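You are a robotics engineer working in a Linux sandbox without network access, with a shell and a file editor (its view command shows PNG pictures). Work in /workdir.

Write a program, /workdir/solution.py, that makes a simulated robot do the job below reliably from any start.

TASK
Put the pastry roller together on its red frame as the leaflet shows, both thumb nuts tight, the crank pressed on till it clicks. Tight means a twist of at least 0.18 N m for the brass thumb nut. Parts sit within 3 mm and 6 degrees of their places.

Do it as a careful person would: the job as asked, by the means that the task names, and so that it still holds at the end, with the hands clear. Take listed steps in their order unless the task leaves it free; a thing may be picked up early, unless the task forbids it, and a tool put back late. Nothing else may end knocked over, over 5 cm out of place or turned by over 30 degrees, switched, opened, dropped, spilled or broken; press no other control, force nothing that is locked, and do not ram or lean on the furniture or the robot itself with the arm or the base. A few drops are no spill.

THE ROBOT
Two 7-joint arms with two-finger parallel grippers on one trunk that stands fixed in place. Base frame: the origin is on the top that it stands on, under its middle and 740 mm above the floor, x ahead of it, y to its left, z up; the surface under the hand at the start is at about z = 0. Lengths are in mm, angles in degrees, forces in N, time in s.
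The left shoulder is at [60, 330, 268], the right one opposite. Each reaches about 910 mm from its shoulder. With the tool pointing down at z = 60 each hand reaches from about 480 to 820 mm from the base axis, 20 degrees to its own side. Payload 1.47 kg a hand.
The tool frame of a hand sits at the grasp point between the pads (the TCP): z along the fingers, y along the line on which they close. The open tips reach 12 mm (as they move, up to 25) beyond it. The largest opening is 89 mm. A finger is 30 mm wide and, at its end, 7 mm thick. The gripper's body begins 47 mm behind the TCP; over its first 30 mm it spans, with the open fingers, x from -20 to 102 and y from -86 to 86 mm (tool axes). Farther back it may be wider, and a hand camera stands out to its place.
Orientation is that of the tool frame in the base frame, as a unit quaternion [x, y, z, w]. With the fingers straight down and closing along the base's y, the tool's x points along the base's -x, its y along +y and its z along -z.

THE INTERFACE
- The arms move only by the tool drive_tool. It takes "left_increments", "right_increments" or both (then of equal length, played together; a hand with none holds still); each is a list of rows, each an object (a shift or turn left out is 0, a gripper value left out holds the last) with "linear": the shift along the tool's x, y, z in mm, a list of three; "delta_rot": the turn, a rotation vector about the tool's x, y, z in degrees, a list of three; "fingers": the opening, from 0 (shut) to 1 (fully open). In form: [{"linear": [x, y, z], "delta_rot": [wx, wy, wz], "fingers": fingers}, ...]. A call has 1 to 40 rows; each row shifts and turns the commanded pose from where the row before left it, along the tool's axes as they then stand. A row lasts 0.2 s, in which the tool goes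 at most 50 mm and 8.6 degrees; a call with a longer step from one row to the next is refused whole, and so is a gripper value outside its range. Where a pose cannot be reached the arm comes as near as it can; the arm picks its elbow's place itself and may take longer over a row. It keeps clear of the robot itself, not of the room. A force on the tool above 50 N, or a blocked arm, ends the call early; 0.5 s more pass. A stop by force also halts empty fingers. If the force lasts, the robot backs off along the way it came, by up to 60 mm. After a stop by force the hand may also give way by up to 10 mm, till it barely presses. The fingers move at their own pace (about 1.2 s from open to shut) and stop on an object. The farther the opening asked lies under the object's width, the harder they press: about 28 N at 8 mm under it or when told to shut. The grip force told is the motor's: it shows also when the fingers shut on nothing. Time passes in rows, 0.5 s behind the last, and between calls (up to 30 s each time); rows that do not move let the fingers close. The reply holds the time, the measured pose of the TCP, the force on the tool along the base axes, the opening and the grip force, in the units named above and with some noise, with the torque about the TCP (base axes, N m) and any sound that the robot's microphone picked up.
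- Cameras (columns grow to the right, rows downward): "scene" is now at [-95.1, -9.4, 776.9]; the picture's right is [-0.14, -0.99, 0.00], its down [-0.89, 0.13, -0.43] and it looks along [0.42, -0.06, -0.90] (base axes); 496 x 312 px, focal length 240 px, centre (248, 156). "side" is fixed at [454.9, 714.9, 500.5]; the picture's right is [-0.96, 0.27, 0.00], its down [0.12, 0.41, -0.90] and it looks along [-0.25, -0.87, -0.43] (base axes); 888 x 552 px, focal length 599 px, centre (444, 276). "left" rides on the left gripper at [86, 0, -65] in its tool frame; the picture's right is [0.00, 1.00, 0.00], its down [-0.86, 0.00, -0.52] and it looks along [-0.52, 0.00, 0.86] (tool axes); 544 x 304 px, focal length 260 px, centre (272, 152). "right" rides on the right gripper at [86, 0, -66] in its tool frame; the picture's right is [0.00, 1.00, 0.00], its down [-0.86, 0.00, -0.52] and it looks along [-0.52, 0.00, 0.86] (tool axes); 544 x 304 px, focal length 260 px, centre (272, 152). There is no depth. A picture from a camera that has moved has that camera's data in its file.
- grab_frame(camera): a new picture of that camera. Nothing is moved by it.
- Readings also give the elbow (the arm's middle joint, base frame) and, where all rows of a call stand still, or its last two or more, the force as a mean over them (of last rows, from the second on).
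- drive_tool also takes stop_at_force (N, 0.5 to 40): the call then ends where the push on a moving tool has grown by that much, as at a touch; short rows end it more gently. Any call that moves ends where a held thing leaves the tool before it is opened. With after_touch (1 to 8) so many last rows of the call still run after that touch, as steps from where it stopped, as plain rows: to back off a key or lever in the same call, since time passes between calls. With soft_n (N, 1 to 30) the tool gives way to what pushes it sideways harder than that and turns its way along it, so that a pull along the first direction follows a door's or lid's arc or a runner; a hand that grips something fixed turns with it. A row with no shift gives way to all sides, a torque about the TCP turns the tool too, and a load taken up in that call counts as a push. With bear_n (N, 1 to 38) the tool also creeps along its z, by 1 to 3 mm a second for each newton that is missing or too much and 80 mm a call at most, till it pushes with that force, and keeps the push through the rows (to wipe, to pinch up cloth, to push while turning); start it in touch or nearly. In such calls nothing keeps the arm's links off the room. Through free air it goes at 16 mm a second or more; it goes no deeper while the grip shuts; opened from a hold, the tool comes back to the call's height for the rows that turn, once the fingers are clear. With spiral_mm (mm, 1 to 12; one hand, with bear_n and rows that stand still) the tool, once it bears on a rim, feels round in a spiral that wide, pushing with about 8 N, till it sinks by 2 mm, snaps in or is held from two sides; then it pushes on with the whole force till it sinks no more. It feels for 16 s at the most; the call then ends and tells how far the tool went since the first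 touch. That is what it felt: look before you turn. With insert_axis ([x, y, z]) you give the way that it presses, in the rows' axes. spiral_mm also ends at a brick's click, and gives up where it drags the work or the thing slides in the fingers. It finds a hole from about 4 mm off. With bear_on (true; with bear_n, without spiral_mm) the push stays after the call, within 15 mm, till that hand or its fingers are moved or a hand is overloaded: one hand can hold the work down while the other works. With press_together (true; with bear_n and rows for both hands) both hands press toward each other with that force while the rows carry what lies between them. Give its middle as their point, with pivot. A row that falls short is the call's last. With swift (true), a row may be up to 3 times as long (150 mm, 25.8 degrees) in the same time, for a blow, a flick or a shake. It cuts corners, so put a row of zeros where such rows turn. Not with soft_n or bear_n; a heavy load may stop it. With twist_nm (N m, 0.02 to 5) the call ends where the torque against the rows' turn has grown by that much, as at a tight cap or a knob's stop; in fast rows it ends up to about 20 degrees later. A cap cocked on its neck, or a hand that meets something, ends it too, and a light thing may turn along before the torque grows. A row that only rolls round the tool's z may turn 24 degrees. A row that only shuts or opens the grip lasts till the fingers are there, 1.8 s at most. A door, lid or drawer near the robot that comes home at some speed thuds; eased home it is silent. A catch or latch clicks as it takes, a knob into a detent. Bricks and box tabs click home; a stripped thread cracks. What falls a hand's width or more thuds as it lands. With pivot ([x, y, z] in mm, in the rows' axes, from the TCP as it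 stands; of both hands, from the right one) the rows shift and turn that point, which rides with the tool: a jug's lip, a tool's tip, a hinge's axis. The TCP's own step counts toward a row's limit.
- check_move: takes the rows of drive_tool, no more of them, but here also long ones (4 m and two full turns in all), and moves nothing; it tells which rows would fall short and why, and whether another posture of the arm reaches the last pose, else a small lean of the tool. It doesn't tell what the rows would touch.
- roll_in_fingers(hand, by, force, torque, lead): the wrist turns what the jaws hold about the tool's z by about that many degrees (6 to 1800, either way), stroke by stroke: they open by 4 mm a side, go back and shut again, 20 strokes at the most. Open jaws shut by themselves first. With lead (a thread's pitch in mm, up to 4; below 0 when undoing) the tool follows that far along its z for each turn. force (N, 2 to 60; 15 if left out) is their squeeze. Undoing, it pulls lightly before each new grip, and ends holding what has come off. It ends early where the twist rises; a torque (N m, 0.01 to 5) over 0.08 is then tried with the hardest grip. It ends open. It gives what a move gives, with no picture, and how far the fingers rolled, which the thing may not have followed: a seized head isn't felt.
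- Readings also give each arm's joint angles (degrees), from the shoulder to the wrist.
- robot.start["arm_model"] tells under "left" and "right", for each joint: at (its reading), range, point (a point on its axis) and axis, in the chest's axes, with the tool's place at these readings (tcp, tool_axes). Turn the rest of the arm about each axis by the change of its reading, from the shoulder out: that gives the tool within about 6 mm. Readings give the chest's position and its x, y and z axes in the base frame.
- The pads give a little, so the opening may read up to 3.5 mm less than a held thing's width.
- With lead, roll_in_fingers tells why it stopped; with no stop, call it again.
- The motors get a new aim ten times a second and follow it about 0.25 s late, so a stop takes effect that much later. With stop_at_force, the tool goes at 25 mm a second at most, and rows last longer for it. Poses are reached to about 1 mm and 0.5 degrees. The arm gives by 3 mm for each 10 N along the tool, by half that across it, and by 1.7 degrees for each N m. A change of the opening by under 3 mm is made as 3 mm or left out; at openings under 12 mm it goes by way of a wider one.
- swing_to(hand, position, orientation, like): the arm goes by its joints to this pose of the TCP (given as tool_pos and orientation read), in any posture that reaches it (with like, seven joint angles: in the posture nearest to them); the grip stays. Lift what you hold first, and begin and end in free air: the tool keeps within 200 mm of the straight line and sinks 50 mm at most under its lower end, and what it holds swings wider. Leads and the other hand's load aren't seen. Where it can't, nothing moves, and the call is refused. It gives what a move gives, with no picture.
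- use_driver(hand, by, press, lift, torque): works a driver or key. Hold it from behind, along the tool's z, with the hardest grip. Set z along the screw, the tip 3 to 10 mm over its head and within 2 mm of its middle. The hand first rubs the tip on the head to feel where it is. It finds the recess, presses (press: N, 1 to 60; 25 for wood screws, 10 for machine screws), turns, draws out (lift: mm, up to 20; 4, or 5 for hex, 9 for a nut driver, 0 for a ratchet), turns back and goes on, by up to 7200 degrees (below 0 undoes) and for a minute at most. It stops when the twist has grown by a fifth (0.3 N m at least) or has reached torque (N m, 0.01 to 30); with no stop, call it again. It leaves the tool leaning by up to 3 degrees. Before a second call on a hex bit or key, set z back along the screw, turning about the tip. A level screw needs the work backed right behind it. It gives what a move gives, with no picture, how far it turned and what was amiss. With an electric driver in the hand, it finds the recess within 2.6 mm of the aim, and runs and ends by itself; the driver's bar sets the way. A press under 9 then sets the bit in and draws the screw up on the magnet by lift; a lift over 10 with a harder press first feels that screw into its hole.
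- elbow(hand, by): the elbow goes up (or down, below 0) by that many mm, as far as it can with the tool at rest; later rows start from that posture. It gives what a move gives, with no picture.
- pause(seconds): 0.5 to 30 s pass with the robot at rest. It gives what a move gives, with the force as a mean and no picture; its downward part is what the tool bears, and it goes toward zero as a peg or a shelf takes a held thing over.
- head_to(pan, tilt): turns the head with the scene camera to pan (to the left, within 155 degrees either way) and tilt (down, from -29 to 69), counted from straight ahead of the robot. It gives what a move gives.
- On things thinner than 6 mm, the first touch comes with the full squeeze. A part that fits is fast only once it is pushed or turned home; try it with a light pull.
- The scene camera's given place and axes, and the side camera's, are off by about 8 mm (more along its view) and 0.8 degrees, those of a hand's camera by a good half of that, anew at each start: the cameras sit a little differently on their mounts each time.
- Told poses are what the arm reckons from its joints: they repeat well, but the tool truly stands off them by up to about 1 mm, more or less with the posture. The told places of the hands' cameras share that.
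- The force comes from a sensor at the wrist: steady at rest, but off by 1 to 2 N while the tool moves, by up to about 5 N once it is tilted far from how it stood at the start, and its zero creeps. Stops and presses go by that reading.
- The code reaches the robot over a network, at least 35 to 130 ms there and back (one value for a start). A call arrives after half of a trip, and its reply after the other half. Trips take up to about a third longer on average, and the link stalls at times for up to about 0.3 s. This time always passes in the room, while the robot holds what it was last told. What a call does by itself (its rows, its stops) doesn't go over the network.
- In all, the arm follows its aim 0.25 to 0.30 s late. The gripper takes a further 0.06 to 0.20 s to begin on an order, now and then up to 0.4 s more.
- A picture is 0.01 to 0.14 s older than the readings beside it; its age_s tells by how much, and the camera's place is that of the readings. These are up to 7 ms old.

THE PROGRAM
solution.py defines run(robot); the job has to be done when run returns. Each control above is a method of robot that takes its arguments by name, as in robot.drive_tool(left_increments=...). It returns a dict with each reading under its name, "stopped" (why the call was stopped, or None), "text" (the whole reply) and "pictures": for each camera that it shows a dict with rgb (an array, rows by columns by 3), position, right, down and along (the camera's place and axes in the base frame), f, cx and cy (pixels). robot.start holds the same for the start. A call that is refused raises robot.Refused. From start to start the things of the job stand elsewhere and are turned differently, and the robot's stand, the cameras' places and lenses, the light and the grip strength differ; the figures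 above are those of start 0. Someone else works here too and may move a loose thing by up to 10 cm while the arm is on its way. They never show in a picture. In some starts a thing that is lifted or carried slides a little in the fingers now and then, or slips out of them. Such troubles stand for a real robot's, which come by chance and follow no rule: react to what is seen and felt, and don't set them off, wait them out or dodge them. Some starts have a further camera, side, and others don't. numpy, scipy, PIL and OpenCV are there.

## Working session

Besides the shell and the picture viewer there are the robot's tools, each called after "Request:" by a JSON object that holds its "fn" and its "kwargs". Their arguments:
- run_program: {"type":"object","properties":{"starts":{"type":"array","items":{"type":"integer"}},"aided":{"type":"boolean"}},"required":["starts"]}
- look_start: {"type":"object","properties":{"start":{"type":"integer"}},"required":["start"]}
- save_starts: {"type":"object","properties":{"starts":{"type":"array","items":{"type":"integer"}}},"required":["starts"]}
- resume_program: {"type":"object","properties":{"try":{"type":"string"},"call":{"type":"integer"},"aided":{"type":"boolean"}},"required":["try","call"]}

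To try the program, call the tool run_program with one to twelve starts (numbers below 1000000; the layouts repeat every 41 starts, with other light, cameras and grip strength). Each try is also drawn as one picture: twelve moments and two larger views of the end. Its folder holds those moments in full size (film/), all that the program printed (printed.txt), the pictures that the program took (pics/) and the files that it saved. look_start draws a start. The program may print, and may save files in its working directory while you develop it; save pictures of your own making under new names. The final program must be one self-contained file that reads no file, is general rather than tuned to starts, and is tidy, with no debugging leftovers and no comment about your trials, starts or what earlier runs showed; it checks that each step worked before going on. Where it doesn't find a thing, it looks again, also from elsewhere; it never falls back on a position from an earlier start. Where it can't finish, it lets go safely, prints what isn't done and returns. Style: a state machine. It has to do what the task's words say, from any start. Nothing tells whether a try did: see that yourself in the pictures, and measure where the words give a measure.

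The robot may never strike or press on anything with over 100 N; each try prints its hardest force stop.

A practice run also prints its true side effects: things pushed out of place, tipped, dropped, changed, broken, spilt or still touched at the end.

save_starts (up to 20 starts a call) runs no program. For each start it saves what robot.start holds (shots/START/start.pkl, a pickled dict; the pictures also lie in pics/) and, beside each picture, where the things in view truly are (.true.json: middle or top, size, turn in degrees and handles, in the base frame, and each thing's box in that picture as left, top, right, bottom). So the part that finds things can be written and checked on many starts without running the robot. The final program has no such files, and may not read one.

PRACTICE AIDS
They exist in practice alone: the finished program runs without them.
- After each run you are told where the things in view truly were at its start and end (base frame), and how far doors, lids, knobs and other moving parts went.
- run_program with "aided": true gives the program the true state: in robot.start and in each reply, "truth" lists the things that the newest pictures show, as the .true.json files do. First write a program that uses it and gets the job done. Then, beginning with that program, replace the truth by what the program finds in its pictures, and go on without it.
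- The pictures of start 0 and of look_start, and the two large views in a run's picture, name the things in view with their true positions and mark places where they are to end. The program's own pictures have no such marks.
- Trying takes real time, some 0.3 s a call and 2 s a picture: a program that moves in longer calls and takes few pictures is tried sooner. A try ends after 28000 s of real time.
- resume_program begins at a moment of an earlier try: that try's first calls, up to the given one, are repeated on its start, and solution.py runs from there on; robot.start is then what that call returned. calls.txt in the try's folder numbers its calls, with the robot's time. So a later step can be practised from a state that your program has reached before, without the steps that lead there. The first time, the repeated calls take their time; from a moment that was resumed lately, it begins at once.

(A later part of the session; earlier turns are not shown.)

```bash
cd /workdir; cat src/70_plan.py; cat dev/build.py dev/x.py dev/x_drop.py dev/logwrap.py
```

```text
# ---------------------------------------------------------------- grips and steps

DETOUR, FUTILE = 11.0, 20.0
LEANS = (0, 15, -15, 30, -30, 38, -38, 45, -45, 50, -50, 55, -55, 60, -60)


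class Grip:
    """How a hand holds a thing: the tool's pose in the thing's axes, and the thing's width there."""

    def __init__(self, tips, width, flaw=0.0):
        self.tool, self.width, self.flaw = tips @ shift(z=-tip_reach(width)), width, flaw


def from_above(spot, yaw, width, flaw=0.0):
    return Grip(flat(*spot, yaw) @ FINGERS_DOWN, width, flaw)


def turns_left(kind, place):
    """How many quarter turns a thing is from lying so that it can be put on."""
    quarters = round(math.acos(np.clip(place[2, 2], -1, 1)) / (math.pi / 2))
    return quarters % 2 if kind is SPACER else quarters


def pinch(kind, tips):
    """The grip that comes of shutting the fingers at a pose, or None; its flaw tells how easily the thing swings."""
    points = carry(inverse(tips), kind.skin)
    between = points[np.all(np.abs(points + 15 * Z) < (16.5, 36, 15), 1)]
    if len(between) < 20 or abs(between[:, 1].max() + between[:, 1].min()) > 1:
        return None
    width = np.ptp(between[:, 1])
    patch = between[between[:, 1] > width / 2 - 0.5, ::2]
    lever, size = norm(points[:, ::2].mean(0) - patch.mean(0)), norm(patch - patch.mean(0)).mean() + 0.1
    grip = Grip(tips, width, ((lever + 3) / size) ** 2 / 2)
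    near = carry(inverse(grip.tool), kind.cloud)
    clear = hand_shape(round(width + 8)).distance(np.vstack([near, near - 4 * Z])).min() > 1
    return grip if clear and grip.flaw < 14 else None


def landings(kind, tool, width):
    """The ways to set down a thing that is held with the tool at a pose in its axes, the best first.

    Each is the quarter turns that are left then, how far it has to drop and its place when it is let go.
    """
    found, hand = [], hand_shape(round(width + 8))
    for rest, twin in itertools.product(kind.rests + kind.tipped, kind.twins):
        drop = max(1.5 - carry(rest @ twin @ tool, hand.hull)[:, 2].min(), 0)
        if (rest @ twin @ tool)[2, 2] < -0.45 and drop < 10:
            found.append((turns_left(kind, rest), drop, shift(z=drop) @ rest @ twin))
    return sorted(found, key=lambda landing: landing[:2])


@functools.cache
def slanting_grips(kind, up):
    """Grips, straight or aslant, for a thing that lies with a direction of its own upward.

    A grip that can't set a toppled thing down nearer to the right way up has a grave flaw.
    """
    grips, place = [], kind.grounded(pose(turn=Rotation.align_vectors([Z], [up])[0].as_matrix()))
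    lines = {(*np.round(carry(place @ twin, centre), 1), *np.round(side * (place @ twin)[:3, :3] @ axis, 3))
             for (centre, axis), twin, side in itertools.product(kind.pinches, kind.twins, (-1, 1))}
    flattest = min(abs(line[5]) for line in lines)
    for line, lean in itertools.product(sorted(lines), LEANS):
        middle, closing = np.array(line[:3]), unit(np.array(line[3:]))
        if abs(closing[2]) > (flattest + 0.1 if kind is NUT else 0.6 if flattest > 0.01 else 0.1):
            continue
        across = unit(np.cross(Z, closing))
        turn, options = pose(turn=np.column_stack([across, closing, np.cross(across, closing)])) @ spin(Y * lean), []
        for aside, depth in itertools.product((0, -6, 6, -12, 12), (9, 4, -1)):
            tips = shift(*middle) @ turn @ shift(aside, 0, depth)
            sunk = 1.5 - carry(tips, [(-15, 0, 0), (15, 0, 0)])[:, 2].min()
            grip = pinch(kind, inverse(place) @ shift(z=max(sunk, 0)) @ tips)
            for left, drop, _ in landings(kind, grip.tool, grip.width)[:1] if grip else ():
                grip.flaw += (lean / 35) ** 2 + drop / 2 + FUTILE * (left >= max(turns_left(kind, place), 1))
                options.append(grip)
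        for grip in sorted(options, key=lambda option: option.flaw)[:1]:
            grips += [grip] * all(np.abs(grip.tool - other.tool).max() > 0.1 for other in grips)
    return grips


class Step:
    """One part to put on.

    Its place is in the frame's axes, and it comes there against the direction `back`.  It first
    meets the work `entry` mm short of its place and is let go `release` mm short of it.  In place
    it may look `leeway` mm short.  The rolls are the angles at which it may hang there.
    """

    def __init__(self, label, kind, place, grips, entry, release=0.0, leeway=3.5, back=Z, rolls=(0,)):
        self.label, self.kind, self.place, self.grips = label, kind, place, grips
        self.entry, self.release, self.leeway, self.back, self.rolls = entry, release, leeway, back, rolls

    def short_by(self, distance, roll=0.0):
        return shift(*self.back * distance) @ self.place @ spin(Y * roll)


def leaflet_steps():
    block = [from_above((0, 0, 18), yaw, 14) for yaw in (0, 180)]
    spacer = [from_above((0, 0, 1.8), yaw, 14) for yaw in (0, 180)]
    roller = [from_above((0, -off * side, -9), 90 * side, 36, off / 6 - 2) for side in (-1, 1) for off in (12, 24, 36)]
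    bridge = [from_above((0, 0, 12), yaw, 21.2) for yaw in (90, -90)]
    nut = [from_above((0, 0, 7), yaw, 25.6) for yaw in range(0, 360, 90)]
    chute = [from_above((0, y, 5.5), yaw, 3.5) for y in (-54.25, 54.25) for yaw in (0, 180)]
    crank = [from_above((26, -15, -8), yaw, 6) for yaw in (0, 180)]
    first, spacers, second, top = DECK_Z + np.cumsum([0, BLOCK_HEIGHT, SPACER_HEIGHT, BLOCK_HEIGHT])
    axle, sides = NOTCH_Z + SHAFT_RADIUS, (("left", SIDE_Y), ("right", -SIDE_Y))
    nuts = top + BRIDGE_HEIGHT
    return [
        *(Step(f"lower {side} block", BLOCK, shift(0, y, first), block, STUD_Z - first, 22) for side, y in sides),
        Step("wooden roller", DRIVE_ROLLER, shift(z=first + axle), roller, 26, leeway=5.5),
        *(Step(f"{side} spacer", SPACER, shift(0, y, spacers), spacer, STUD_Z - spacers, 13) for side, y in sides),
        *(Step(f"upper {side} block", BLOCK, shift(0, y, second), block, STUD_Z - second) for side, y in sides),
        Step("white roller", TOP_ROLLER, shift(z=second + axle), roller, 26, leeway=5.5),
        Step("bridge", BRIDGE, shift(z=top), bridge, STUD_Z - top),
        *(Step(f"{side} thumb nut", NUT, shift(-POST_X * np.sign(y), y, nuts), nut, STUD_Z - nuts) for side, y in sides),
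        Step("chute", CHUTE, shift(PEG_X, 0, PEG_SHOULDER_Z), chute, PEG_Z - PEG_SHOULDER_Z),
        Step("crank", CRANK, shift(0, STUB_ROOT_Y, first + axle) @ spin(Y * 50), crank, STUB_ROOT_Y - STUB_END_Y,
             back=-Y, rolls=sorted(range(-2, 70, 6), key=lambda roll: abs(roll - 40)))]


class Pick:
    """A way to take a thing: the arm, the grip and the opening with which the fingers come.

    The twin tells how the thing's axes lie in those of its sighting.  After a direct pick the
    thing can go straight to its place.
    """

    def __init__(self, arm, thing, twin, grip, opening, cost, direct=True):
        self.arm, self.thing, self.twin, self.grip, self.opening = arm, thing, twin, grip, opening
        self.direct = direct
        self.cost = cost + max(-np.sign(arm.kinematics.shoulder[1]) * thing.spot[1] - 80, 0) / 60

    @property
    def tool(self):
        return self.thing.place @ self.twin @ self.grip.tool

    def is_like(self, other):
        apart = self.tool - other.tool
        return self.arm is other.arm and norm(apart[:3, 3]) < 30 and np.abs(apart[:3, :3]).max() < 0.2


def cheapest_opening(obstacles, arm, tool, width):
    wide = obstacles.cost(arm, tool, width + 18), width + 18
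    return wide if wide[0] < 1.5 else min(wide, (obstacles.cost(arm, tool, width + 9) + 1.5, width + 9))


def direct_picks(room, arms, step, thing):
    """The picks after which a thing can go straight to its place."""
    obstacles = room.obstacles(thing)
    for arm, grip in itertools.product(arms, step.grips):
        twins = [twin for twin in step.kind.twins if (thing.place @ twin @ grip.tool)[2, 2] < -0.95]
        tools = [room.frame @ step.short_by(short) @ grip.tool for short in (step.release, step.entry + 50)]
        placing = max(arm.kinematics.best(tool)[1] for tool in tools) if twins else math.inf
        placing += 8 * (1 - Obstacles.gap(hand_shape(round(grip.width)), tools[0], STANDS_CLOUD) / 30)
        for twin in twins if placing < math.inf else ():
            cost, opening = cheapest_opening(obstacles, arm, thing.place @ twin @ grip.tool, grip.width)
            if cost < math.inf:
                yield Pick(arm, thing, twin, grip, opening, cost + 2 * placing + grip.flaw)


def slanting_picks(room, arms, thing):
    """The picks that get a thing off the top, to set it down where it is handier."""
    obstacles = room.obstacles(thing)
    for arm, grip in itertools.product(arms, slanting_grips(thing.kind, tuple(np.round(thing.place[2, :3], 2)))):
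        cost, opening = cheapest_opening(obstacles, arm, thing.place @ grip.tool, grip.width)
        if cost < math.inf:
            yield Pick(arm, thing, np.eye(4), grip, opening, cost + grip.flaw + DETOUR, direct=False)


def ranked_picks(room, arms, step, things, haste=0.0):
    """All picks, the best first; in haste, direct ones are preferred all the more."""
    picks = [pick for thing in things for pick in direct_picks(room, arms, step, thing)]
    easy = [pick for pick in picks if pick.cost < DETOUR]
    yield from sorted(easy, key=lambda pick: pick.cost + (pick.arm is not arms[0]))
    picks += [pick for thing in things for pick in slanting_picks(room, arms, thing)]
    yield from sorted((pick for pick in picks if pick not in easy), key=lambda pick: pick.cost - haste * pick.direct)


class Shove(Pick):
    """A push with shut fingers, from a pose of their tips and by a level shift."""

    def __init__(self, arm, thing, tips, way, cost):
        super().__init__(arm, thing, np.eye(4), Grip(inverse(thing.place) @ tips, 0), 0, cost, direct=False)
        self.way = way


def ways_into_the_open(room, obstacles, thing):
    """For each direction the best shift that brings a thing onto free wood, with its cost."""
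    shape, inland = thing.kind.shape, distances_to(~room.bare)
    least = min(obstacles.clearance(shape, thing.place), 2) - 1.5
    for yaw in range(0, 360, 15):
        options = []
        for length in range(10, 180, 10):
            way = length * spin(Z * yaw)[:3, 0]
            gap, hull = obstacles.clearance(shape, shift(*way) @ thing.place), carry(thing.place, shape.hull) + way
            if gap < least:
                break
            if length > 30 and inland[cell_of(hull)].min() > 10 and hull[:, 0].min() > 90:
                options.append((length / 25 + (30 - gap) / 2, way))
        yield from sorted(options, key=first_of)[:1]


def shoves(room, arms, thing):
    """The ways to push a thing clear of what hems it in."""
    obstacles, points = room.obstacles(thing), carry(thing.place, thing.kind.cloud)
    heights = [height for height in points[:, 2].min() + (2, 11) if height < points[:, 2].max() - 4]
    for (toil, way), arm in itertools.product(sorted(ways_into_the_open(room, obstacles, thing), key=first_of)[:12], arms):
        hinge, ahead = unit(np.cross(Z, thing.spot - arm.kinematics.shoulder)), unit(way)
        for height, lean, turn in itertools.product(heights, (0, -20, 20, -40), range(0, 360, 90)):
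            tips = shift(*thing.spot[:2], height + abs(lean) / 4) @ spin(hinge * lean)
            tool = tips @ spin(Z * (heading_of(way) + turn)) @ FINGERS_DOWN @ shift(z=-tip_reach(0))
            while Obstacles.gap(hand_shape(0), tool, points) < 4:
                tool = shift(*-4 * ahead) @ tool
            cost = obstacles.cost(arm, tool, 0)
            if cost < 12:
                cost = max(cost, *(obstacles.cost(arm, shift(*way * share) @ tool, 0) for share in (0.35, 0.7, 1)))
            if cost < 12:
                yield Shove(arm, thing, tool @ shift(z=tip_reach(0)), way + 5 * ahead,
                            toil + cost + abs(lean) / 12 + (turn % 180 == 0) + (height > heights[0]))


def way_out(obstacles, kind, place, tool, width):
    """The level shift that takes a part on the top clear of the arms' stands, so that it can be lifted."""
    shifts = [length * spin(Z * yaw)[:3, 0] for length in range(0, 130, 10) for yaw in range(0, 360, 20)]
    hand, hull = hand_shape(round(width)), carry(shift(z=50) @ place, kind.shape.hull)
    shifts = [step for step in shifts if OVERHANGS.distance(hull + step).min() > 0 and (step @ tool[:3, 2] <= 0.3 * norm(step))]

    def badness(step):
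        moves = [shift(*step * share + 7 * Z) for share in (0.5, 1)]
        gap = min(min(obstacles.clearance(kind.shape, move @ place), obstacles.clearance(hand, move @ tool)) for move in moves)
        return norm(step) - 8 * min(gap, 8)

    return min(shifts[:40], key=badness) if shifts and norm(shifts[0]) else np.zeros(3)


def stopovers(room, arms, step, hold, width):
    """Places where the first arm can set down what it holds; first those from which the step can go on."""
    kind, obstacles, arm = step.kind, room.obstacles(), arms[0]
    spots, free = room.free_spots(norm(kind.shape.corners[0] - kind.shape.middle) * 0.7 + 15)
    reach = norm(spots[:, None, :2] - [one.kinematics.shoulder[:2] for one in arms])
    merit = np.minimum(free, 90) - 0.5 * np.maximum(260 - reach.min(1), 0) - 0.08 * norm(spots - arm.tool[:3, 3])
    chosen = []
    for spot in spots[np.argsort(-merit)]:
        chosen += [spot] * (len(chosen) < 14 and all(norm(spot - other) > 50 for other in chosen))
    hanging = FINGERS_DOWN @ hold
    hanging = shift(z=-min(kind.lowest(hanging), -tip_reach(width) - 1.5)) @ hanging
    for landing in [landing[2] for landing in landings(kind, inverse(hold), width)[:2]] + [hanging]:
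        centred, unhandy = shift(*-carry(landing, kind.shape.middle)[:2]) @ landing, []
        easy = DETOUR + 0.7 * FUTILE if turns_left(kind, landing) else DETOUR - 2
        for spot in chosen:
            places = [flat(*spot, yaw) @ centred for yaw in range(0, 360, 30)]
            costs = [(obstacles.cost(arm, place @ inverse(hold), width + 8), place) for place in places]
            for cost, place in sorted(costs, key=first_of)[:6:2]:
                if cost > 10 or min(obstacles.load_clearance(kind, shift(z=40) @ place),
                                    obstacles.clearance(kind.shape, place)) < 15:
                    continue
                later = ranked_picks(room, arms, step, [Thing(kind, kind.grounded(place))])
                prospect = 0 if not kind.can_rest(landing) else next((pick.cost for pick in later), math.inf)
                if prospect < easy:
                    yield place
                else:
                    unhandy.append((prospect, place))
        yield from (place for _, place in sorted(unhandy, key=first_of)[:4])
import glob,sys,re
def source(upto='99',dev=True):
    s=''.join(open(f).read() for f in sorted(glob.glob('/workdir/src/*.py')) if f.split('/')[-1][:2]<=upto)
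    return s if dev else ''.join(l for l in s.splitlines(True) if not l.rstrip().endswith('#dev'))
if __name__=='__main__':
    # build.py final | dev [resume-checkpoint] [extra files]
    if sys.argv[1]=='final': s=source(dev=False)
    else:
        s=source()+'\n'+open('/workdir/dev/logwrap.py').read()
        for f in sys.argv[2:]: s+='\n'+(f'RESUME={f!r}\n' if f.endswith('.pkl') else open(f).read())
    open('/workdir/solution.py','w').write(s.rstrip()+'\n')
    compile(s,'solution.py','exec')
STEPS_MORE=1
def EXPERIMENT(job,name):
    n=len(job.room.built)+STEPS_MORE; choose=Job.choose
    def stop(self): return self.withdraw if len(self.room.built)>=n else choose(self)
    stop.__name__='choose'; Job.choose=stop
    job.run(getattr(job,name))
_rng=None; DROP_P=dict(lift=0.12,travel=0.25,offer=0.2); _dropped={}
def _maybe(job,where):
    global _rng
    if _rng is None: _rng=np.random.default_rng(int(abs(job.room.frame[1,3]*1000)))
    if _dropped.get(job.step.label) or _rng.random()>DROP_P[where]: return False
    _dropped[job.step.label]=True; print('FORCED DROP',where,job.step.label); return True
_offer=Job.offer
def offer(self):
    arm=self.arm; w=self.pick.grip.width
    if _maybe(self,'lift'):
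        arm.drive(shift(z=_rng.uniform(0,30))@arm.aim@spin(unit(_rng.normal(size=3)*(1,1,0))*_rng.uniform(15,35)))
        arm.grip(w+14); arm.drive(rest=3); arm.grip(0); arm.drive(rest=2); self.check_load()
    elif _maybe(self,'travel'):
        arm.drive(raised(arm.aim,_rng.uniform(130,230))@spin(unit(_rng.normal(size=3)*(1,1,0))*_rng.uniform(0,15)))
        d=unit((self.room.frame[:3,3]-arm.aim[:3,3])*(1,1,0))
        arm.drive(shift(*d*50)@arm.aim,stride=20,opening=w+14); arm.drive(rest=3); arm.grip(0); arm.drive(rest=2); self.check_load()
    elif _maybe(self,'offer'):
        self.travel(shift(*_rng.normal(size=2)*18,_rng.uniform(0,30))@self.room.frame@self.step.short_by(self.step.entry+45)@inverse(self.hold))
        arm.grip(w+14); arm.drive(rest=3); arm.grip(0); arm.drive(rest=2); self.check_load()
    return _offer(self)
Job.offer=offer
import sys as _sys, pickle as _pickle, time as _time, traceback as _tb, os as _os
_shots=[]; _calls=[]; _t0=_time.time(); RESUME=None; SPY=None; _base=0
class _Spy:
    def __init__(s,robot): s._r=robot; s.start=robot.start; s.Refused=robot.Refused; s.n=0; s.last=dict(robot.start)
    def __getattr__(s,name):
        f=getattr(s._r,name)
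        def g(**kw):
            t=_time.time(); rep=f(**kw); s.n+=1
            rd={k:v for k,v in rep.items() if k!='pictures'}
            if 'left_tool_pos' in rep: s.last=rd
            _calls.append((s.n,name,kw,rd,_time.time()-t))
            if name=='grab_frame': _shots.append((s.n,kw['camera'],rep['pictures'][kw['camera']],{**{k:v for k,v in s.last.items() if k!='pictures'},'truth':rep.get('truth')}))
            if name=='check_move':
                if 'every row' not in rep['text']: print(f'  [{s.n}] check:',rep['text'][:200].replace('\n',' '))
            elif name!='grab_frame':
                for l in rep['text'].split('\n'):
                    if not l.startswith(('clock','left_','right_','chest','head','left joints allow','right joints allow','stops so far','truth','hardest press')): print(f'  [{s.n}] TEXT',l[:260])
            return rep
        return g
def log(*a):
    print(f'  [{SPY.n}]',*[round(float(x),2) if isinstance(x,(float,np.floating)) else x for x in a])
def _fixed():
    g=globals(); return {k:v for k,v in g.items() if isinstance(v,(Kind,Shape)) or (isinstance(v,type) and v.__module__==Job.__module__)}
def checkpoint(job,state):
    print(f'[{SPY.n}] t={SPY.last["clock"]:.0f} == {state.__name__} ({job.step.label})')
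    ids={id(v):k for k,v in _fixed().items()}; ids[id(SPY)]='SPY'; ids[id(SPY.Refused)]='REFUSED'; ids[id(job.steps)]='STEPS'
    for k in _fixed().values():
        if isinstance(k,Kind): ids.setdefault(id(k.shape),('shape',[n for n,v in _fixed().items() if v is k][0]))
    class P(_pickle.Pickler):
        def persistent_id(s,o): return ids.get(id(o))
    _os.makedirs('cp',exist_ok=True)
    if not job.views or state.__name__!='calibrate': P(open(f'cp/{SPY.n:04d}_{state.__name__}.pkl','wb')).dump(job)
def restore(path,spy=None):
    class U(_pickle.Unpickler):
        def find_class(s,m,n): return Exception if n=='Refused' else super().find_class(m,n)
        def persistent_load(s,k): return (spy.Refused if spy else Exception) if k=='REFUSED' else spy if k=='SPY' else leaflet_steps() if k=='STEPS' else globals()[k[1]].shape if isinstance(k,tuple) else globals()[k]
    return U(open(path,'rb')).load()
def main(robot):
    if RESUME:
        old=restore(RESUME,robot); n,name=_os.path.basename(RESUME)[:-4].split('_',1); robot.n=int(n)
        job=old
        for k,v in FRESH().items(): job.__dict__.setdefault(k,v)
        EXPERIMENT(job,name)
    else:
        job=Job(robot); job.run(job.survey)
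def FRESH(): return {}
def EXPERIMENT(job,name): job.run(getattr(job,name))
def run(robot):
    global SPY
    out=_sys.stdout; _sys.stdout=open('out.txt','w',buffering=1); SPY=_Spy(robot)
    np.set_printoptions(precision=2,suppress=True,linewidth=200)
    try: main(SPY)
    except Exception: _tb.print_exc(file=_sys.stdout)
    finally:
        print('clock',SPY.last['clock'],'real',round(_time.time()-_t0),'cpu',round(_time.process_time()))
        _sys.stdout.close(); _sys.stdout=out
        _pickle.dump(_shots,open('pics.pkl','wb')); _pickle.dump(_calls,open('log.pkl','wb'))
        print(''.join(open('out.txt').readlines()[-3:])[-300:])
```

```bash
cd /workdir; cat dev/seg.sh dev/tr.py; ls runs/029_start16/cp | head -40; python3 dev/build.py dev /workdir/runs/029_start16/cp/0185_find.pkl dev/x.py && echo ok
```

```text
#!/bin/bash
# seg.sh RUN from to [exclude]
awk -v a=$2 -v b=$3 '{ if (match($0,/\[[0-9]+\]/)) { n=substr($0,RSTART+1,RLENGTH-2)+0 } if (n>=a && n<=b) print }' /workdir/runs/$1/out.txt | grep -v "${4:-zzzz}" | sed 's/; the commanded pose.*//; s/stopped in row/row/; s/the force on the tool changed by as much as was asked/touch/; s/  */ /g' | cut -c1-${5:-150}
import sys,glob,re
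# troubles and slides of a batch
for d in sorted(glob.glob(f'/workdir/runs/{sys.argv[1]}*'),key=lambda s:int(s.split('start')[1])):
    L=open(d+'/out.txt').read().splitlines(); last=0; out=[]; nd=[l for l in L if l.startswith('Not done')]
    for l in L:
        m=re.match(r'\s*\[(\d+)\]',l)
        if m: last=m.group(1)
        if l.startswith('Not done') or 'left the tool' in l and 'TEXT' not in l: continue
        t=None
        if not m and not l.startswith('clock'): t=l[:110]
        elif 'TEXT' in l and re.search('leant|heard|limit|blocked|touch(ed|es)',l) and not re.search('heard: (snap|thud)',l): t=l.split('TEXT')[1][:110]
        if t:
            t=t.replace('it slipped out of the fingers','SLIP').replace('the fingers ','')
            if out and out[-1][0]==t: out[-1][1].append(last)
            else: out.append((t,[last]))
    print(d.split('/')[-1],L[-1][:30],'NOT DONE from '+nd[0][10:] if nd else 'done','relays',sum('== set_down' in l for l in L),'feels',sum(' feel ' in l for l in L),'finds',sum('== find' in l for l in L))
    for t,n in out[:int(sys.argv[2]) if len(sys.argv)>2 else 14]: print('    ',','.join(map(str,n)),t)
0000_survey.pkl
0042_choose.pkl
0044_approach.pkl
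0049_grasp.pkl
0055_offer.pkl
0061_recover.pkl
0062_choose.pkl
0062_find.pkl
0070_choose.pkl
0072_approach.pkl
0077_grasp.pkl
0083_offer.pkl
0090_lower.pkl
0095_withdraw_from_part.pkl
0097_inspect.pkl
0098_choose.pkl
0105_approach.pkl
0110_grasp.pkl
0116_offer.pkl
0122_recover.pkl
0123_choose.pkl
0123_find.pkl
0132_choose.pkl
0135_approach.pkl
0140_grasp.pkl
0146_offer.pkl
0154_lower.pkl
0159_withdraw_from_part.pkl
0161_inspect.pkl
0162_choose.pkl
0167_approach.pkl
0172_grasp.pkl
0178_offer.pkl
0184_recover.pkl
0185_choose.pkl
0185_find.pkl
0192_choose.pkl
0192_make_room.pkl
0192_recover.pkl
0193_choose.pkl
ok
```

Request:
{"fn": "resume_program", "kwargs": {"try": "029_start16", "call": 185, "aided": true}}

```text
start 16: the program ran to its end; ended at 405 s after 61 calls; force stops 0; side effects: none; picture: runs/030_start16/film.png
truly, at the start (base frame, mm): bearing block middle [325.0, 241.0, 15.0], turned 5.0 degrees; bearing block middle [274.0, 177.0, 15.0], turned -108.0 degrees; roller spacer middle [463.0, 20.0, 5.0], turned -108.0 degrees; bearing block middle [133.0, 228.0, 15.0], turned 100.0 degrees; bearing block middle [208.0, -47.0, 15.0], turned -23.0 degrees; roller spacer middle [141.0, 182.0, 5.0], turned 108.0 degrees; wooden drive roller middle [360.0, -215.0, 18.0], turned -74.0 degrees; white top roller middle [348.0, -310.0, 18.0], turned -87.0 degrees; roller bridge middle [409.0, 108.0, 12.0], turned -178.0 degrees; feed chute middle [189.0, -337.0, 9.0], turned 75.0 degrees; brass thumb nut middle [431.0, 308.0, 9.0], turned -69.0 degrees; brass thumb nut middle [395.0, 227.0, 9.0], turned -76.0 degrees; roller crank middle [397.0, -392.0, 10.0], turned -5.0 degrees; pastry roller leaflet middle [618.0, -43.0, 133.0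], turned -90.0 degrees
truly, at the end (base frame, mm): bearing block middle [340.0, -130.0, 70.0], turned 90.0 degrees; bearing block middle [341.0, 10.0, 70.0], turned -90.0 degrees; roller spacer middle [463.0, 20.0, 5.0], turned -108.0 degrees; bearing block middle [133.0, 228.0, 15.0], turned 100.0 degrees; bearing block middle [175.0, -69.0, 7.0], turned -50.0 degrees; roller spacer middle [141.0, 182.0, 5.0], turned 108.0 degrees; wooden drive roller middle [340.0, -69.0, 80.0], turned 0.0 degrees; white top roller middle [300.0, -315.0, 18.0], turned -75.0 degrees; roller bridge middle [409.0, 108.0, 12.0], turned -178.0 degrees; feed chute middle [189.0, -337.0, 9.0], turned 75.0 degrees; brass thumb nut middle [431.0, 308.0, 9.0], turned -69.0 degrees; brass thumb nut middle [395.0, 227.0, 9.0], turned -76.0 degrees; roller crank middle [397.0, -392.0, 10.0], turned -5.0 degrees; blue tiffin lid middle [325.0, -688.0, 14.0], turned 0.0 degrees; stamp spring middle [390.0, 612.0, 11.0], turned -90.0 degrees; stamp spring middle [390.0, 540.0, 11.0], turned -90.0 degrees
Not done: chute
Not done: crank
clock 405.3 real 639 cpu 30
```

```bash
cd /workdir; dev/seg.sh 030_start16 0 999 | head -120
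```

```text
[185] t=287 == find (wooden roller)
 [186] travel right [ 368.73 -166.16 216. ] 288
 [189] travel right [ 353.03 -150.46 216. ] 216
 [192] review white roller [ 348.64 -311.22 17.65] [ 0.23 -0.08 0. 0. -0. 0.05] [0.6 0.83]
 [192] on frame 25.43 [-0.73 0.18 0.49 -0.38 -0. -0.14] [0.16 0.23 0.24 0.73 0. ]
 [192] sighting wooden roller [ 370.64 -273.14 17.54] [-0. 0. 1.] 0.72 0
[192] t=294 == choose (wooden roller)
 [192] try wooden roller False right 12.74 [ 370.64 -273.14 17.65] [-0. 0. -1.] 0 [-169.04 45.29 0. ]
 [193] travel right [ 444.05 -292.81 140.52] 216
[195] t=325 == shove (wooden roller)
[199] t=340 == choose (wooden roller)
[199] t=340 == find (wooden roller)
 [200] travel right [ 301.83 -250.49 216. ] 130
 [203] travel right [ 286.13 -234.79 216. ] 216
 [206] review chute [ 188.47 -337.76 9. ] [ 1.04 0.82 -0.16 0. -0. -0.14] [0.84 1. ]
 [206] review crank [ 397.35 -393.12 9.61] [ 0.1 0.29 0.1 -0. -0. -0.17] [0.74 0.6 ]
 [206] review white roller [ 348.86 -311.3 17.65] [-0.42 7.71 0.24 -0. 0. 11.89] [0.33 0.83]
 [206] sighting wooden roller [ 208.6 -227.34 17.58] [0. 0. 1.] 0.72 0
 [206] sighting wooden roller [ -1.44 -630.75 17.66] [-0. 0. 1.] 0.36 0
 [206] stray pale [ 250. -335. 10.] 48
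[206] t=347 == choose (wooden roller)
 [206] try wooden roller True right 4.82 [ 208.6 -227.34 17.65] [-0. -0.19 -0.98] 54 
 [207] travel right [ 211.66 -204.5 135.51] 216
[209] t=354 == approach (wooden roller)
 [210] confirm wooden roller [ 208.82 -227.44 17.49] [ 0.24 -0.09 -0.09 -0. -0. 0.07] [0.72 0.72 0.78 0.48 0.96 0.83 1. ]
 [212] confirm wooden roller [ 208.22 -226.82 17.48] [-0.29 0.41 -0.04 -0. -0. 0.06] [0.6 0.6 0.67 0.25 0.96 0.76 1. ]
 [214] at grasp [-0.82 0.01 -0.47] [0.3 0.2 0.3]
[214] t=360 == grasp (wooden roller)
 [217] gripped 35.5 [0.1 0.4 0.4] [ 0.26 -0.26 -0.01 -0. -0. 0.07] [0.62 0.28 0.55]
 [217] aside [10. 17.32 0. ]
 [220] load 35.5 [0.55 0.55] [-0.46 1.11 -1.48] [-0.46 1.11 -1.48]
[220] t=366 == offer (wooden roller)
 [221] travel right [340.67 -72.12 166.37] 180
 [223] TEXT right hand out of reach, approached as far as the arm can: row 1
 [225] load 35.5 [0.6 0.6] [ 0.2 -0.15 0.4 ] [ 0.2 -0.15 0.4 ]
 [227] load 35.5 [0.63 0.63] [ 0.21 -0.04 0.5 ] [ 0.21 -0.04 0.5 ]
 [227] target [ 0.01 0.07 0.13 -0. -0. -0.13] [0.73 0.45]
 [228] aim [ 0.34 0.46 -0.1 ] [ 0.26 -0.07 -0.14]
 [229] aim [0.14 0.06 0.2 ] [ 0.26 -0.07 -0.14]
[229] t=378 == lower (wooden roller)
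 [230] sink 5.25 [0.04 0.56] [ 0.2 -0.1 -1.4] [0. 0.03 0.01] True
 [231] sink 4.45 [0.04 0.76] [ 0. 0.1 -1.3] [-0.04 0. 0.01] True
 [232] sink -0.08 [ 0.04 -0.04] [0.5 0.1 0.4] [-0.13 -0.03 0.04] True
[232] t=385 == centre (wooden roller)
 [234] TEXT row 6 (right hand): touch
 [234] end [np.float64(-2.3994435730967334)] [ 0. 0.5 -1.3]
 [236] TEXT row 6 (right hand): touch
 [236] end [np.float64(-2.3994435730967334), np.float64(2.6991687252285907)] [ 0.1 -0.7 -1.4]
 [238] centred [ 0.3 0.53 79.83]
[240] t=396 == withdraw_from_part (wooden roller)
[242] t=399 == inspect (wooden roller)
 [243] on frame 0.69 [-0.08 -0.8 0.58 0.63 0. -0.24] [0.76 0.79 0.63 0.9 0.69]
[243] t=399 == choose (left spacer)
[243] t=399 == withdraw (left spacer)
 [244] travel right [ 300. -700. 330.] 207
Not done: left spacer
Not done: right spacer
Not done: upper left block
Not done: upper right block
Not done: white roller
Not done: bridge
Not done: left thumb nut
Not done: right thumb nut
Not done: chute
Not done: crank
clock 405.3 real 639 cpu 30
```

View /workdir/runs/030_start16/film.png

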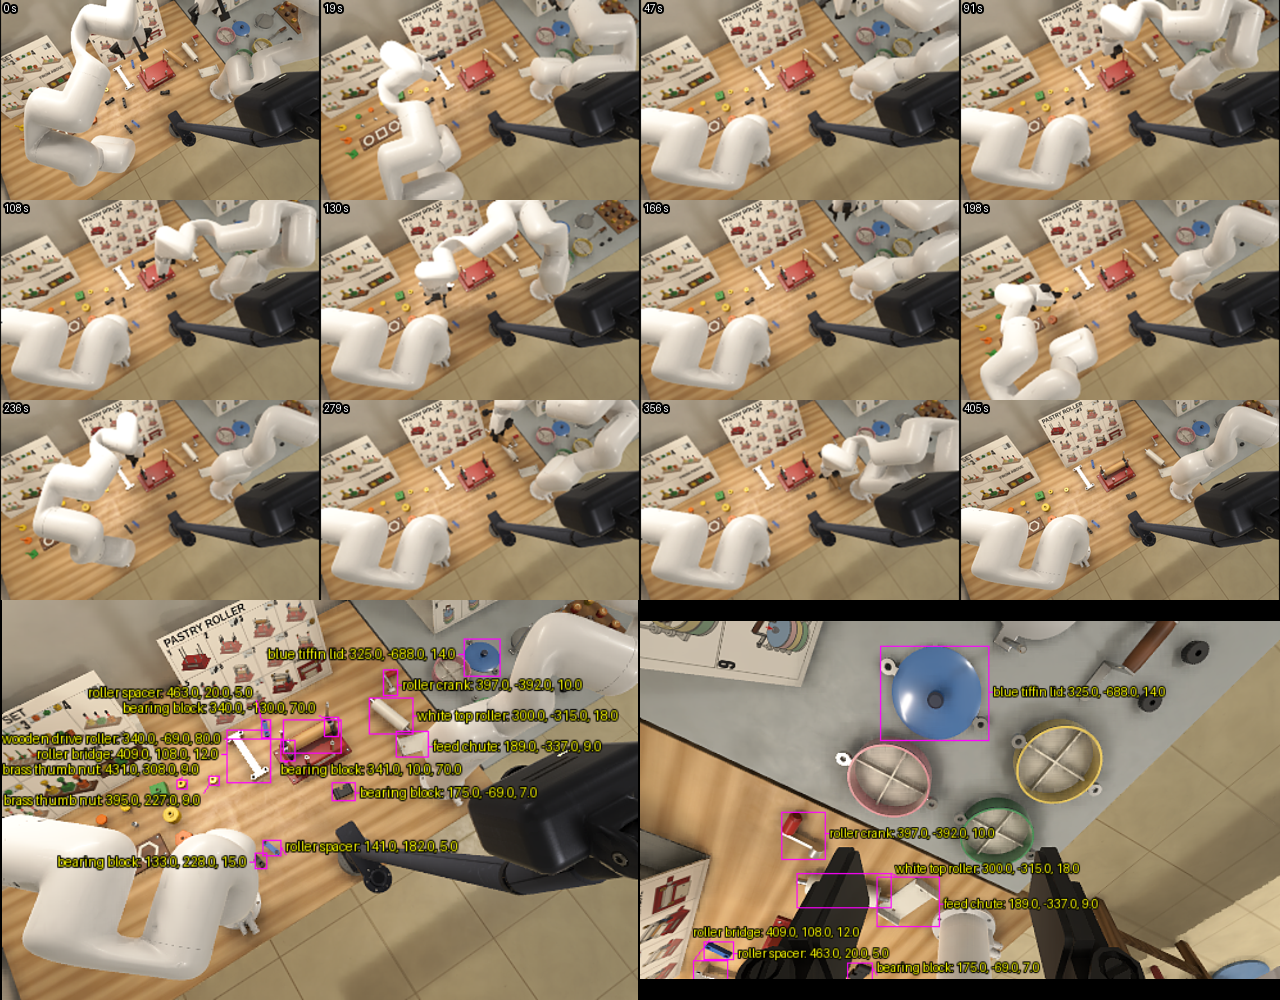

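```bash
cd /workdir; cat dev/bench.py dev/t_plan.py dev/t_room.py dev/lab.py; ls shots | wc -l
```

```text
# per-view detection bench: bench.py KINDS(comma of first letters) [every] [runs glob]
exec(open('/workdir/dev/lab.py').read())
import glob,os,multiprocessing
NAMES={'bearing block':BLOCK,'roller spacer':SPACER,'wooden drive roller':DRIVE_ROLLER,'white top roller':TOP_ROLLER,'roller bridge':BRIDGE,'brass thumb nut':NUT,'feed chute':CHUTE,'roller crank':CRANK}
def cases(run):
    cps=sorted(glob.glob(f'/workdir/runs/{run}/cp/*.pkl')); cps=[c for c in cps if 'survey' not in c and 'calibrate' not in c]
    if not cps: return
    job=restore(cps[-1]); cams={h:a.camera for h,a in job.arms.items()}
    if not all(c.calibrated for c in cams.values()): return
    V,_=views_of(run,cams); P=load(run); seen=set()
    for v,p in zip(V,P):
        T=p[3].get('truth') or []
        n=sum(t['name'] in NAMES and t['centre'][2]>50 and abs(t['centre'][0]-job.room.frame[0,3])<70 and abs(t['centre'][1]-job.room.frame[1,3])<130 for t in T)
        v.truth=T; v.room=job.room
        v.others=[(FRAME.shape,job.room.frame)]+[(k.shape,pl) for k,pl in job.room.built if any(norm(np.array(t['centre'])-carry(pl,k.shape.middle))<12 for t in T)]
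        v.run=run
        if v.tool[2,3]>125 and not (v.opening>2 and p[3][v.hand+'_grip_force']>5): yield v
def one(run):
    out=[]
    for i,v in enumerate(cases(run)):
        if i%EVERY: continue
        for name,k in NAMES.items():
            if name.split()[0][:3] not in KINDS and name.split()[-1][:3] not in KINDS: continue
            tr=[t for t in v.truth if t['name']==name]
            t0=time.time(); S=search(k,[v],range(len(k.rests) if ALL else 1),wanted=lambda s:(s[:,0]>-30)&(abs(s[:,1]-v.room.frame[1,3])<520)&(distances_to(v.room.bare)<45)[cell_of(s)],others=v.others); dt=time.time()-t0
            for t in tr:
                c=np.array(t['centre']); 
                if c[2]>30: continue
                r=np.ptp(k.shape.hull,axis=0).max()/2; ring=c+r*np.array([[1,0,0],[-1,0,0],[0,1,0],[0,-1,0],[0,0,0]]); px=v.project(ring)
                if not v.within(px,3).all() or v.fingers(2)[tuple(px.round().astype(int).T[::-1])].any() or norm(c-v.eye[:3,3])>480: continue
                if any(o.hides(carry(inverse(at),ring),carry(inverse(at),v.eye[:3,3])).sum()>1 for o,at in v.others): continue
                g=min(S,key=lambda x:norm(x.spot-c)) if S else None
                out.append((k.name,run,v.n,'T',g.proof if g and norm(g.spot-c)<7 else 0,c,dt))
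            for x in S:
                if all(norm(x.spot-np.array(t['centre']))>=7 for t in tr) and x.proof>0.3: out.append((k.name,run,v.n,"F",x.proof,x.spot,dt))
    return out
if __name__=='__main__':
    KINDS=sys.argv[1].split(','); EVERY=int(sys.argv[2]); ALL=len(sys.argv)>4
    runs=[d.split('/')[-1] for g in sys.argv[3].split(',') for d in sorted(glob.glob(f'/workdir/runs/{g}*'))]
    with multiprocessing.Pool(2) as pool: R=sum(pool.map(one,runs,1),[])
    pickle.dump(R,open('/workdir/pics/bench.pkl','wb'))
    for k in dict.fromkeys(r[0] for r in R):
        m=np.array([r[4] for r in R if r[0]==k and r[3]=='T']); f=sorted([r for r in R if r[0]==k and r[3]=='F'],key=lambda r:-r[4])
        print(k,len(m),'hit %.2f'%(m>0.33).mean(),'pct',np.percentile(m,[5,15,30,50,80]),'false',len(f),' '.join(f'{r[1][1:3]}s{r[1].split("start")[1]}:{r[2]}={r[4]:.2f}' for r in f[:7]),'t %.2f'%np.mean([r[6] for r in R if r[0]==k]))
exec(open('/workdir/dev/lab.py').read())
NAMES={'bearing block':BLOCK,'roller spacer':SPACER,'wooden drive roller':DRIVE_ROLLER,'white top roller':TOP_ROLLER,'roller bridge':BRIDGE,'brass thumb nut':NUT,'feed chute':CHUTE,'roller crank':CRANK}
def true_place(t):
    k=NAMES[t['name']]; yaw=t['yaw']+{BLOCK:90,SPACER:90,DRIVE_ROLLER:0,TOP_ROLLER:0,BRIDGE:90,NUT:0,CHUTE:90,CRANK:0}[k]
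    P=flat(0,0,0,yaw)@k.rests[0]; P[:2,3]+=(np.array(t['centre'])-carry(P,k.shape.middle))[:2]
    return k,P
class FakeRobot:
    def __init__(s,n): s.start=dict(start(n)); s.start.setdefault('stopped',None); s.start.setdefault('text','')
def fake(s):
    r=FakeRobot(s); arms=[Arm(r,'left'),Arm(r,'right')]
    room=Room(); T=things(s)
    lf=[t for t in T if t['name']=='pastry roller leaflet']
    if lf: fx,fy=lf[0]['centre'][0]-279,lf[0]['centre'][1]; fx=290 if fx<315 else 340
    else: fx,fy={3:(340,-360),5:(290,-130),29:(340,-290)}[s]
    w=[t for t in T if t['name']=='wooden drive roller'][0]
    ly=fy; fy=w['centre'][1]+147
    room.frame=flat(fx,fy,0,0)
    room.loose=[Thing(*true_place(t)) for t in T if t['name'] in NAMES]
    x,y=CELLS[...,0],CELLS[...,1]
    room.bare=(y>fy-390)&(x<fx+375)&~((abs(y-ly)<215)&(x>fx+180))&~((y>fy+420)&(x>fx+170))&(STANDS.distance(CELLS)>3)
    room.outline()
    return room,arms,w['centre'][1]-fy
if __name__=='__main__':
  for s in eval(sys.argv[1]):
    room,arms,dy=fake(s); t0=time.time(); line=''
    for step in leaflet_steps():
        ths=[t for t in room.loose if t.kind is step.kind]
        if not ths: line+=' ?'; continue
        p=next(ranked_picks(room,arms[::-1],step,ths),None)
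        if p is None: line+=f' {step.kind.name[:2]}XXXX{ths[0].spot[:2].round()}'; p=Pick(arms[0],ths[0],0,0,0,0)
        elif p.direct: line+=f' {step.kind.name[:2]}{p.arm.hand[0].upper()}{p.cost:.0f}'*int(p.cost>6 or p.arm.hand=='left')
        else:
            room.loose.remove(p.thing)
            so=next(stopovers(room,sorted(arms,key=lambda a:a is not p.arm),step,inverse(p.grip.tool),p.grip.width),None)
            ok=so is not None and any(q.cost<DETOUR for q in direct_picks(room,arms,step,Thing(step.kind,so)))
            room.loose.append(p.thing)
            line+=f' {step.kind.name[:2]}~{p.arm.hand[0].upper()}{p.cost-DETOUR:.0f}/{np.degrees(np.arccos(-p.tool[2,2])):.0f}w{p.grip.width:.0f}'+('' if ok else 'NOSTOP' if so is None else 'UNHANDY')
        room.loose.remove(p.thing); room.built.append((step.kind,room.frame@step.place))
    print(s,room.frame[:2,3],'%.0f %.0fs'%(dy,time.time()-t0),line,flush=True)
exec(open('/workdir/dev/lab.py').read())
import glob
def mapof(room,T=()):
    im=np.zeros(room.bare.shape+(3,),np.uint8)+60; im[room.bare]=(170,130,80)
    im[cell_of(room.strange)]=(255,255,0); im[cell_of(room.cloud())]=(255,0,0)
    b=room.backdrop; im[cell_of(b[b[:,2]<130])]=(0,0,255)
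    im=cv2.resize(im,None,fx=2,fy=2,interpolation=cv2.INTER_NEAREST)
    for t in T:
        if 'leaflet' in t['name'] or 'sheet' in t['name']:
            c=np.array(t.get('centre',t.get('top'))); print(t['name'],c,t['size'],t['yaw'])
            i,j=cell_of(c); cv2.circle(im,(2*int(j),2*int(i)),4,(0,255,0),-1)
    return im[::-1,::-1].copy()
if __name__=='__main__':
    ims=[];lab=[]
    for d in sorted(glob.glob(f'/workdir/runs/{sys.argv[1]}_*')):
        f=sorted(glob.glob(d+'/cp/*choose.pkl'))
        if not f: continue
        job=restore(f[0]); T={t['name']:t for s in load(d.split('/')[-1])[:14] for t in s[3].get('truth') or []}
        print(d,job.room.frame[:2,3]); job.room.outline(); ims.append(mapof(job.room,T.values())); lab.append(d[-7:])
    save('/workdir/pics/a.png',mont(ims,3,lab,1.0))
import sys,time; sys.path.insert(0,'/workdir/dev')
from show import *
import build
exec(compile(build.source('89')+open('/workdir/dev/logwrap.py').read(),'SRC','exec'))
np.set_printoptions(precision=2,suppress=True,linewidth=170)
def views_of(run,cams=None):
    cams=cams or {'left':Camera(),'right':Camera()}; out=[]
    for n,h,p,rd in load(run):
        tool=pose(rd[h+'_tool_pos'],Rotation.from_quat(rd[h+'_orientation']).as_matrix())
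        v=View(p,cams[h],tool,rd[h+'_grip_width']); v.n=n; v.hand=h; out.append(v)
    return out,cams
def classmap(v):
    im=np.zeros(v.size+(3,),np.uint8)+np.uint8((255,0,255))
    for k,c in dict(wood=(150,110,70),red=(255,0,0),blue=(0,0,255),dark=(0,0,0),pale=(230,230,230),gold=(255,255,0)).items(): im[v.colours[k]]=c
    f=v.fingers(1)&~v.fingers(-1); im[f]=(0,255,0)
    return im
def overlay(fit,size=420,pad=14):
    ims=[]
    for e in fit.edges:
        if len(e.pixels)<5: continue
        lo=np.maximum(e.pixels.min(0)-pad,0).astype(int); hi=(e.pixels.max(0)+pad).astype(int); sc=size/max(hi-lo)
        im=cv2.resize(e.view.rgb[lo[1]:hi[1],lo[0]:hi[0]],None,fx=sc,fy=sc,interpolation=cv2.INTER_CUBIC)
        for p,o,d,c in zip(e.pixels,e.outline,e.offsets,e.contrast):
            good=abs(d)<0.9 and c>0.3
            cv2.circle(im,tuple(np.round(((p-lo+.5)*sc-.5)*16).astype(int)),18,((0,255,0) if o else (0,255,255)) if good else (255,0,255),-1,cv2.LINE_AA,4)
        ims.append(im)
    return ims
40
```

```bash
cd /workdir; (nohup python3 dev/t_plan.py 'range(40)' > /tmp/plan.txt 2>&1 &) ; sed -i 's/search(k,\[v\],range(len(k.rests) if ALL else 1),/search(k,[v],ALL,/' dev/bench.py; python3 dev/build.py dev && echo built
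```

```text
built
```

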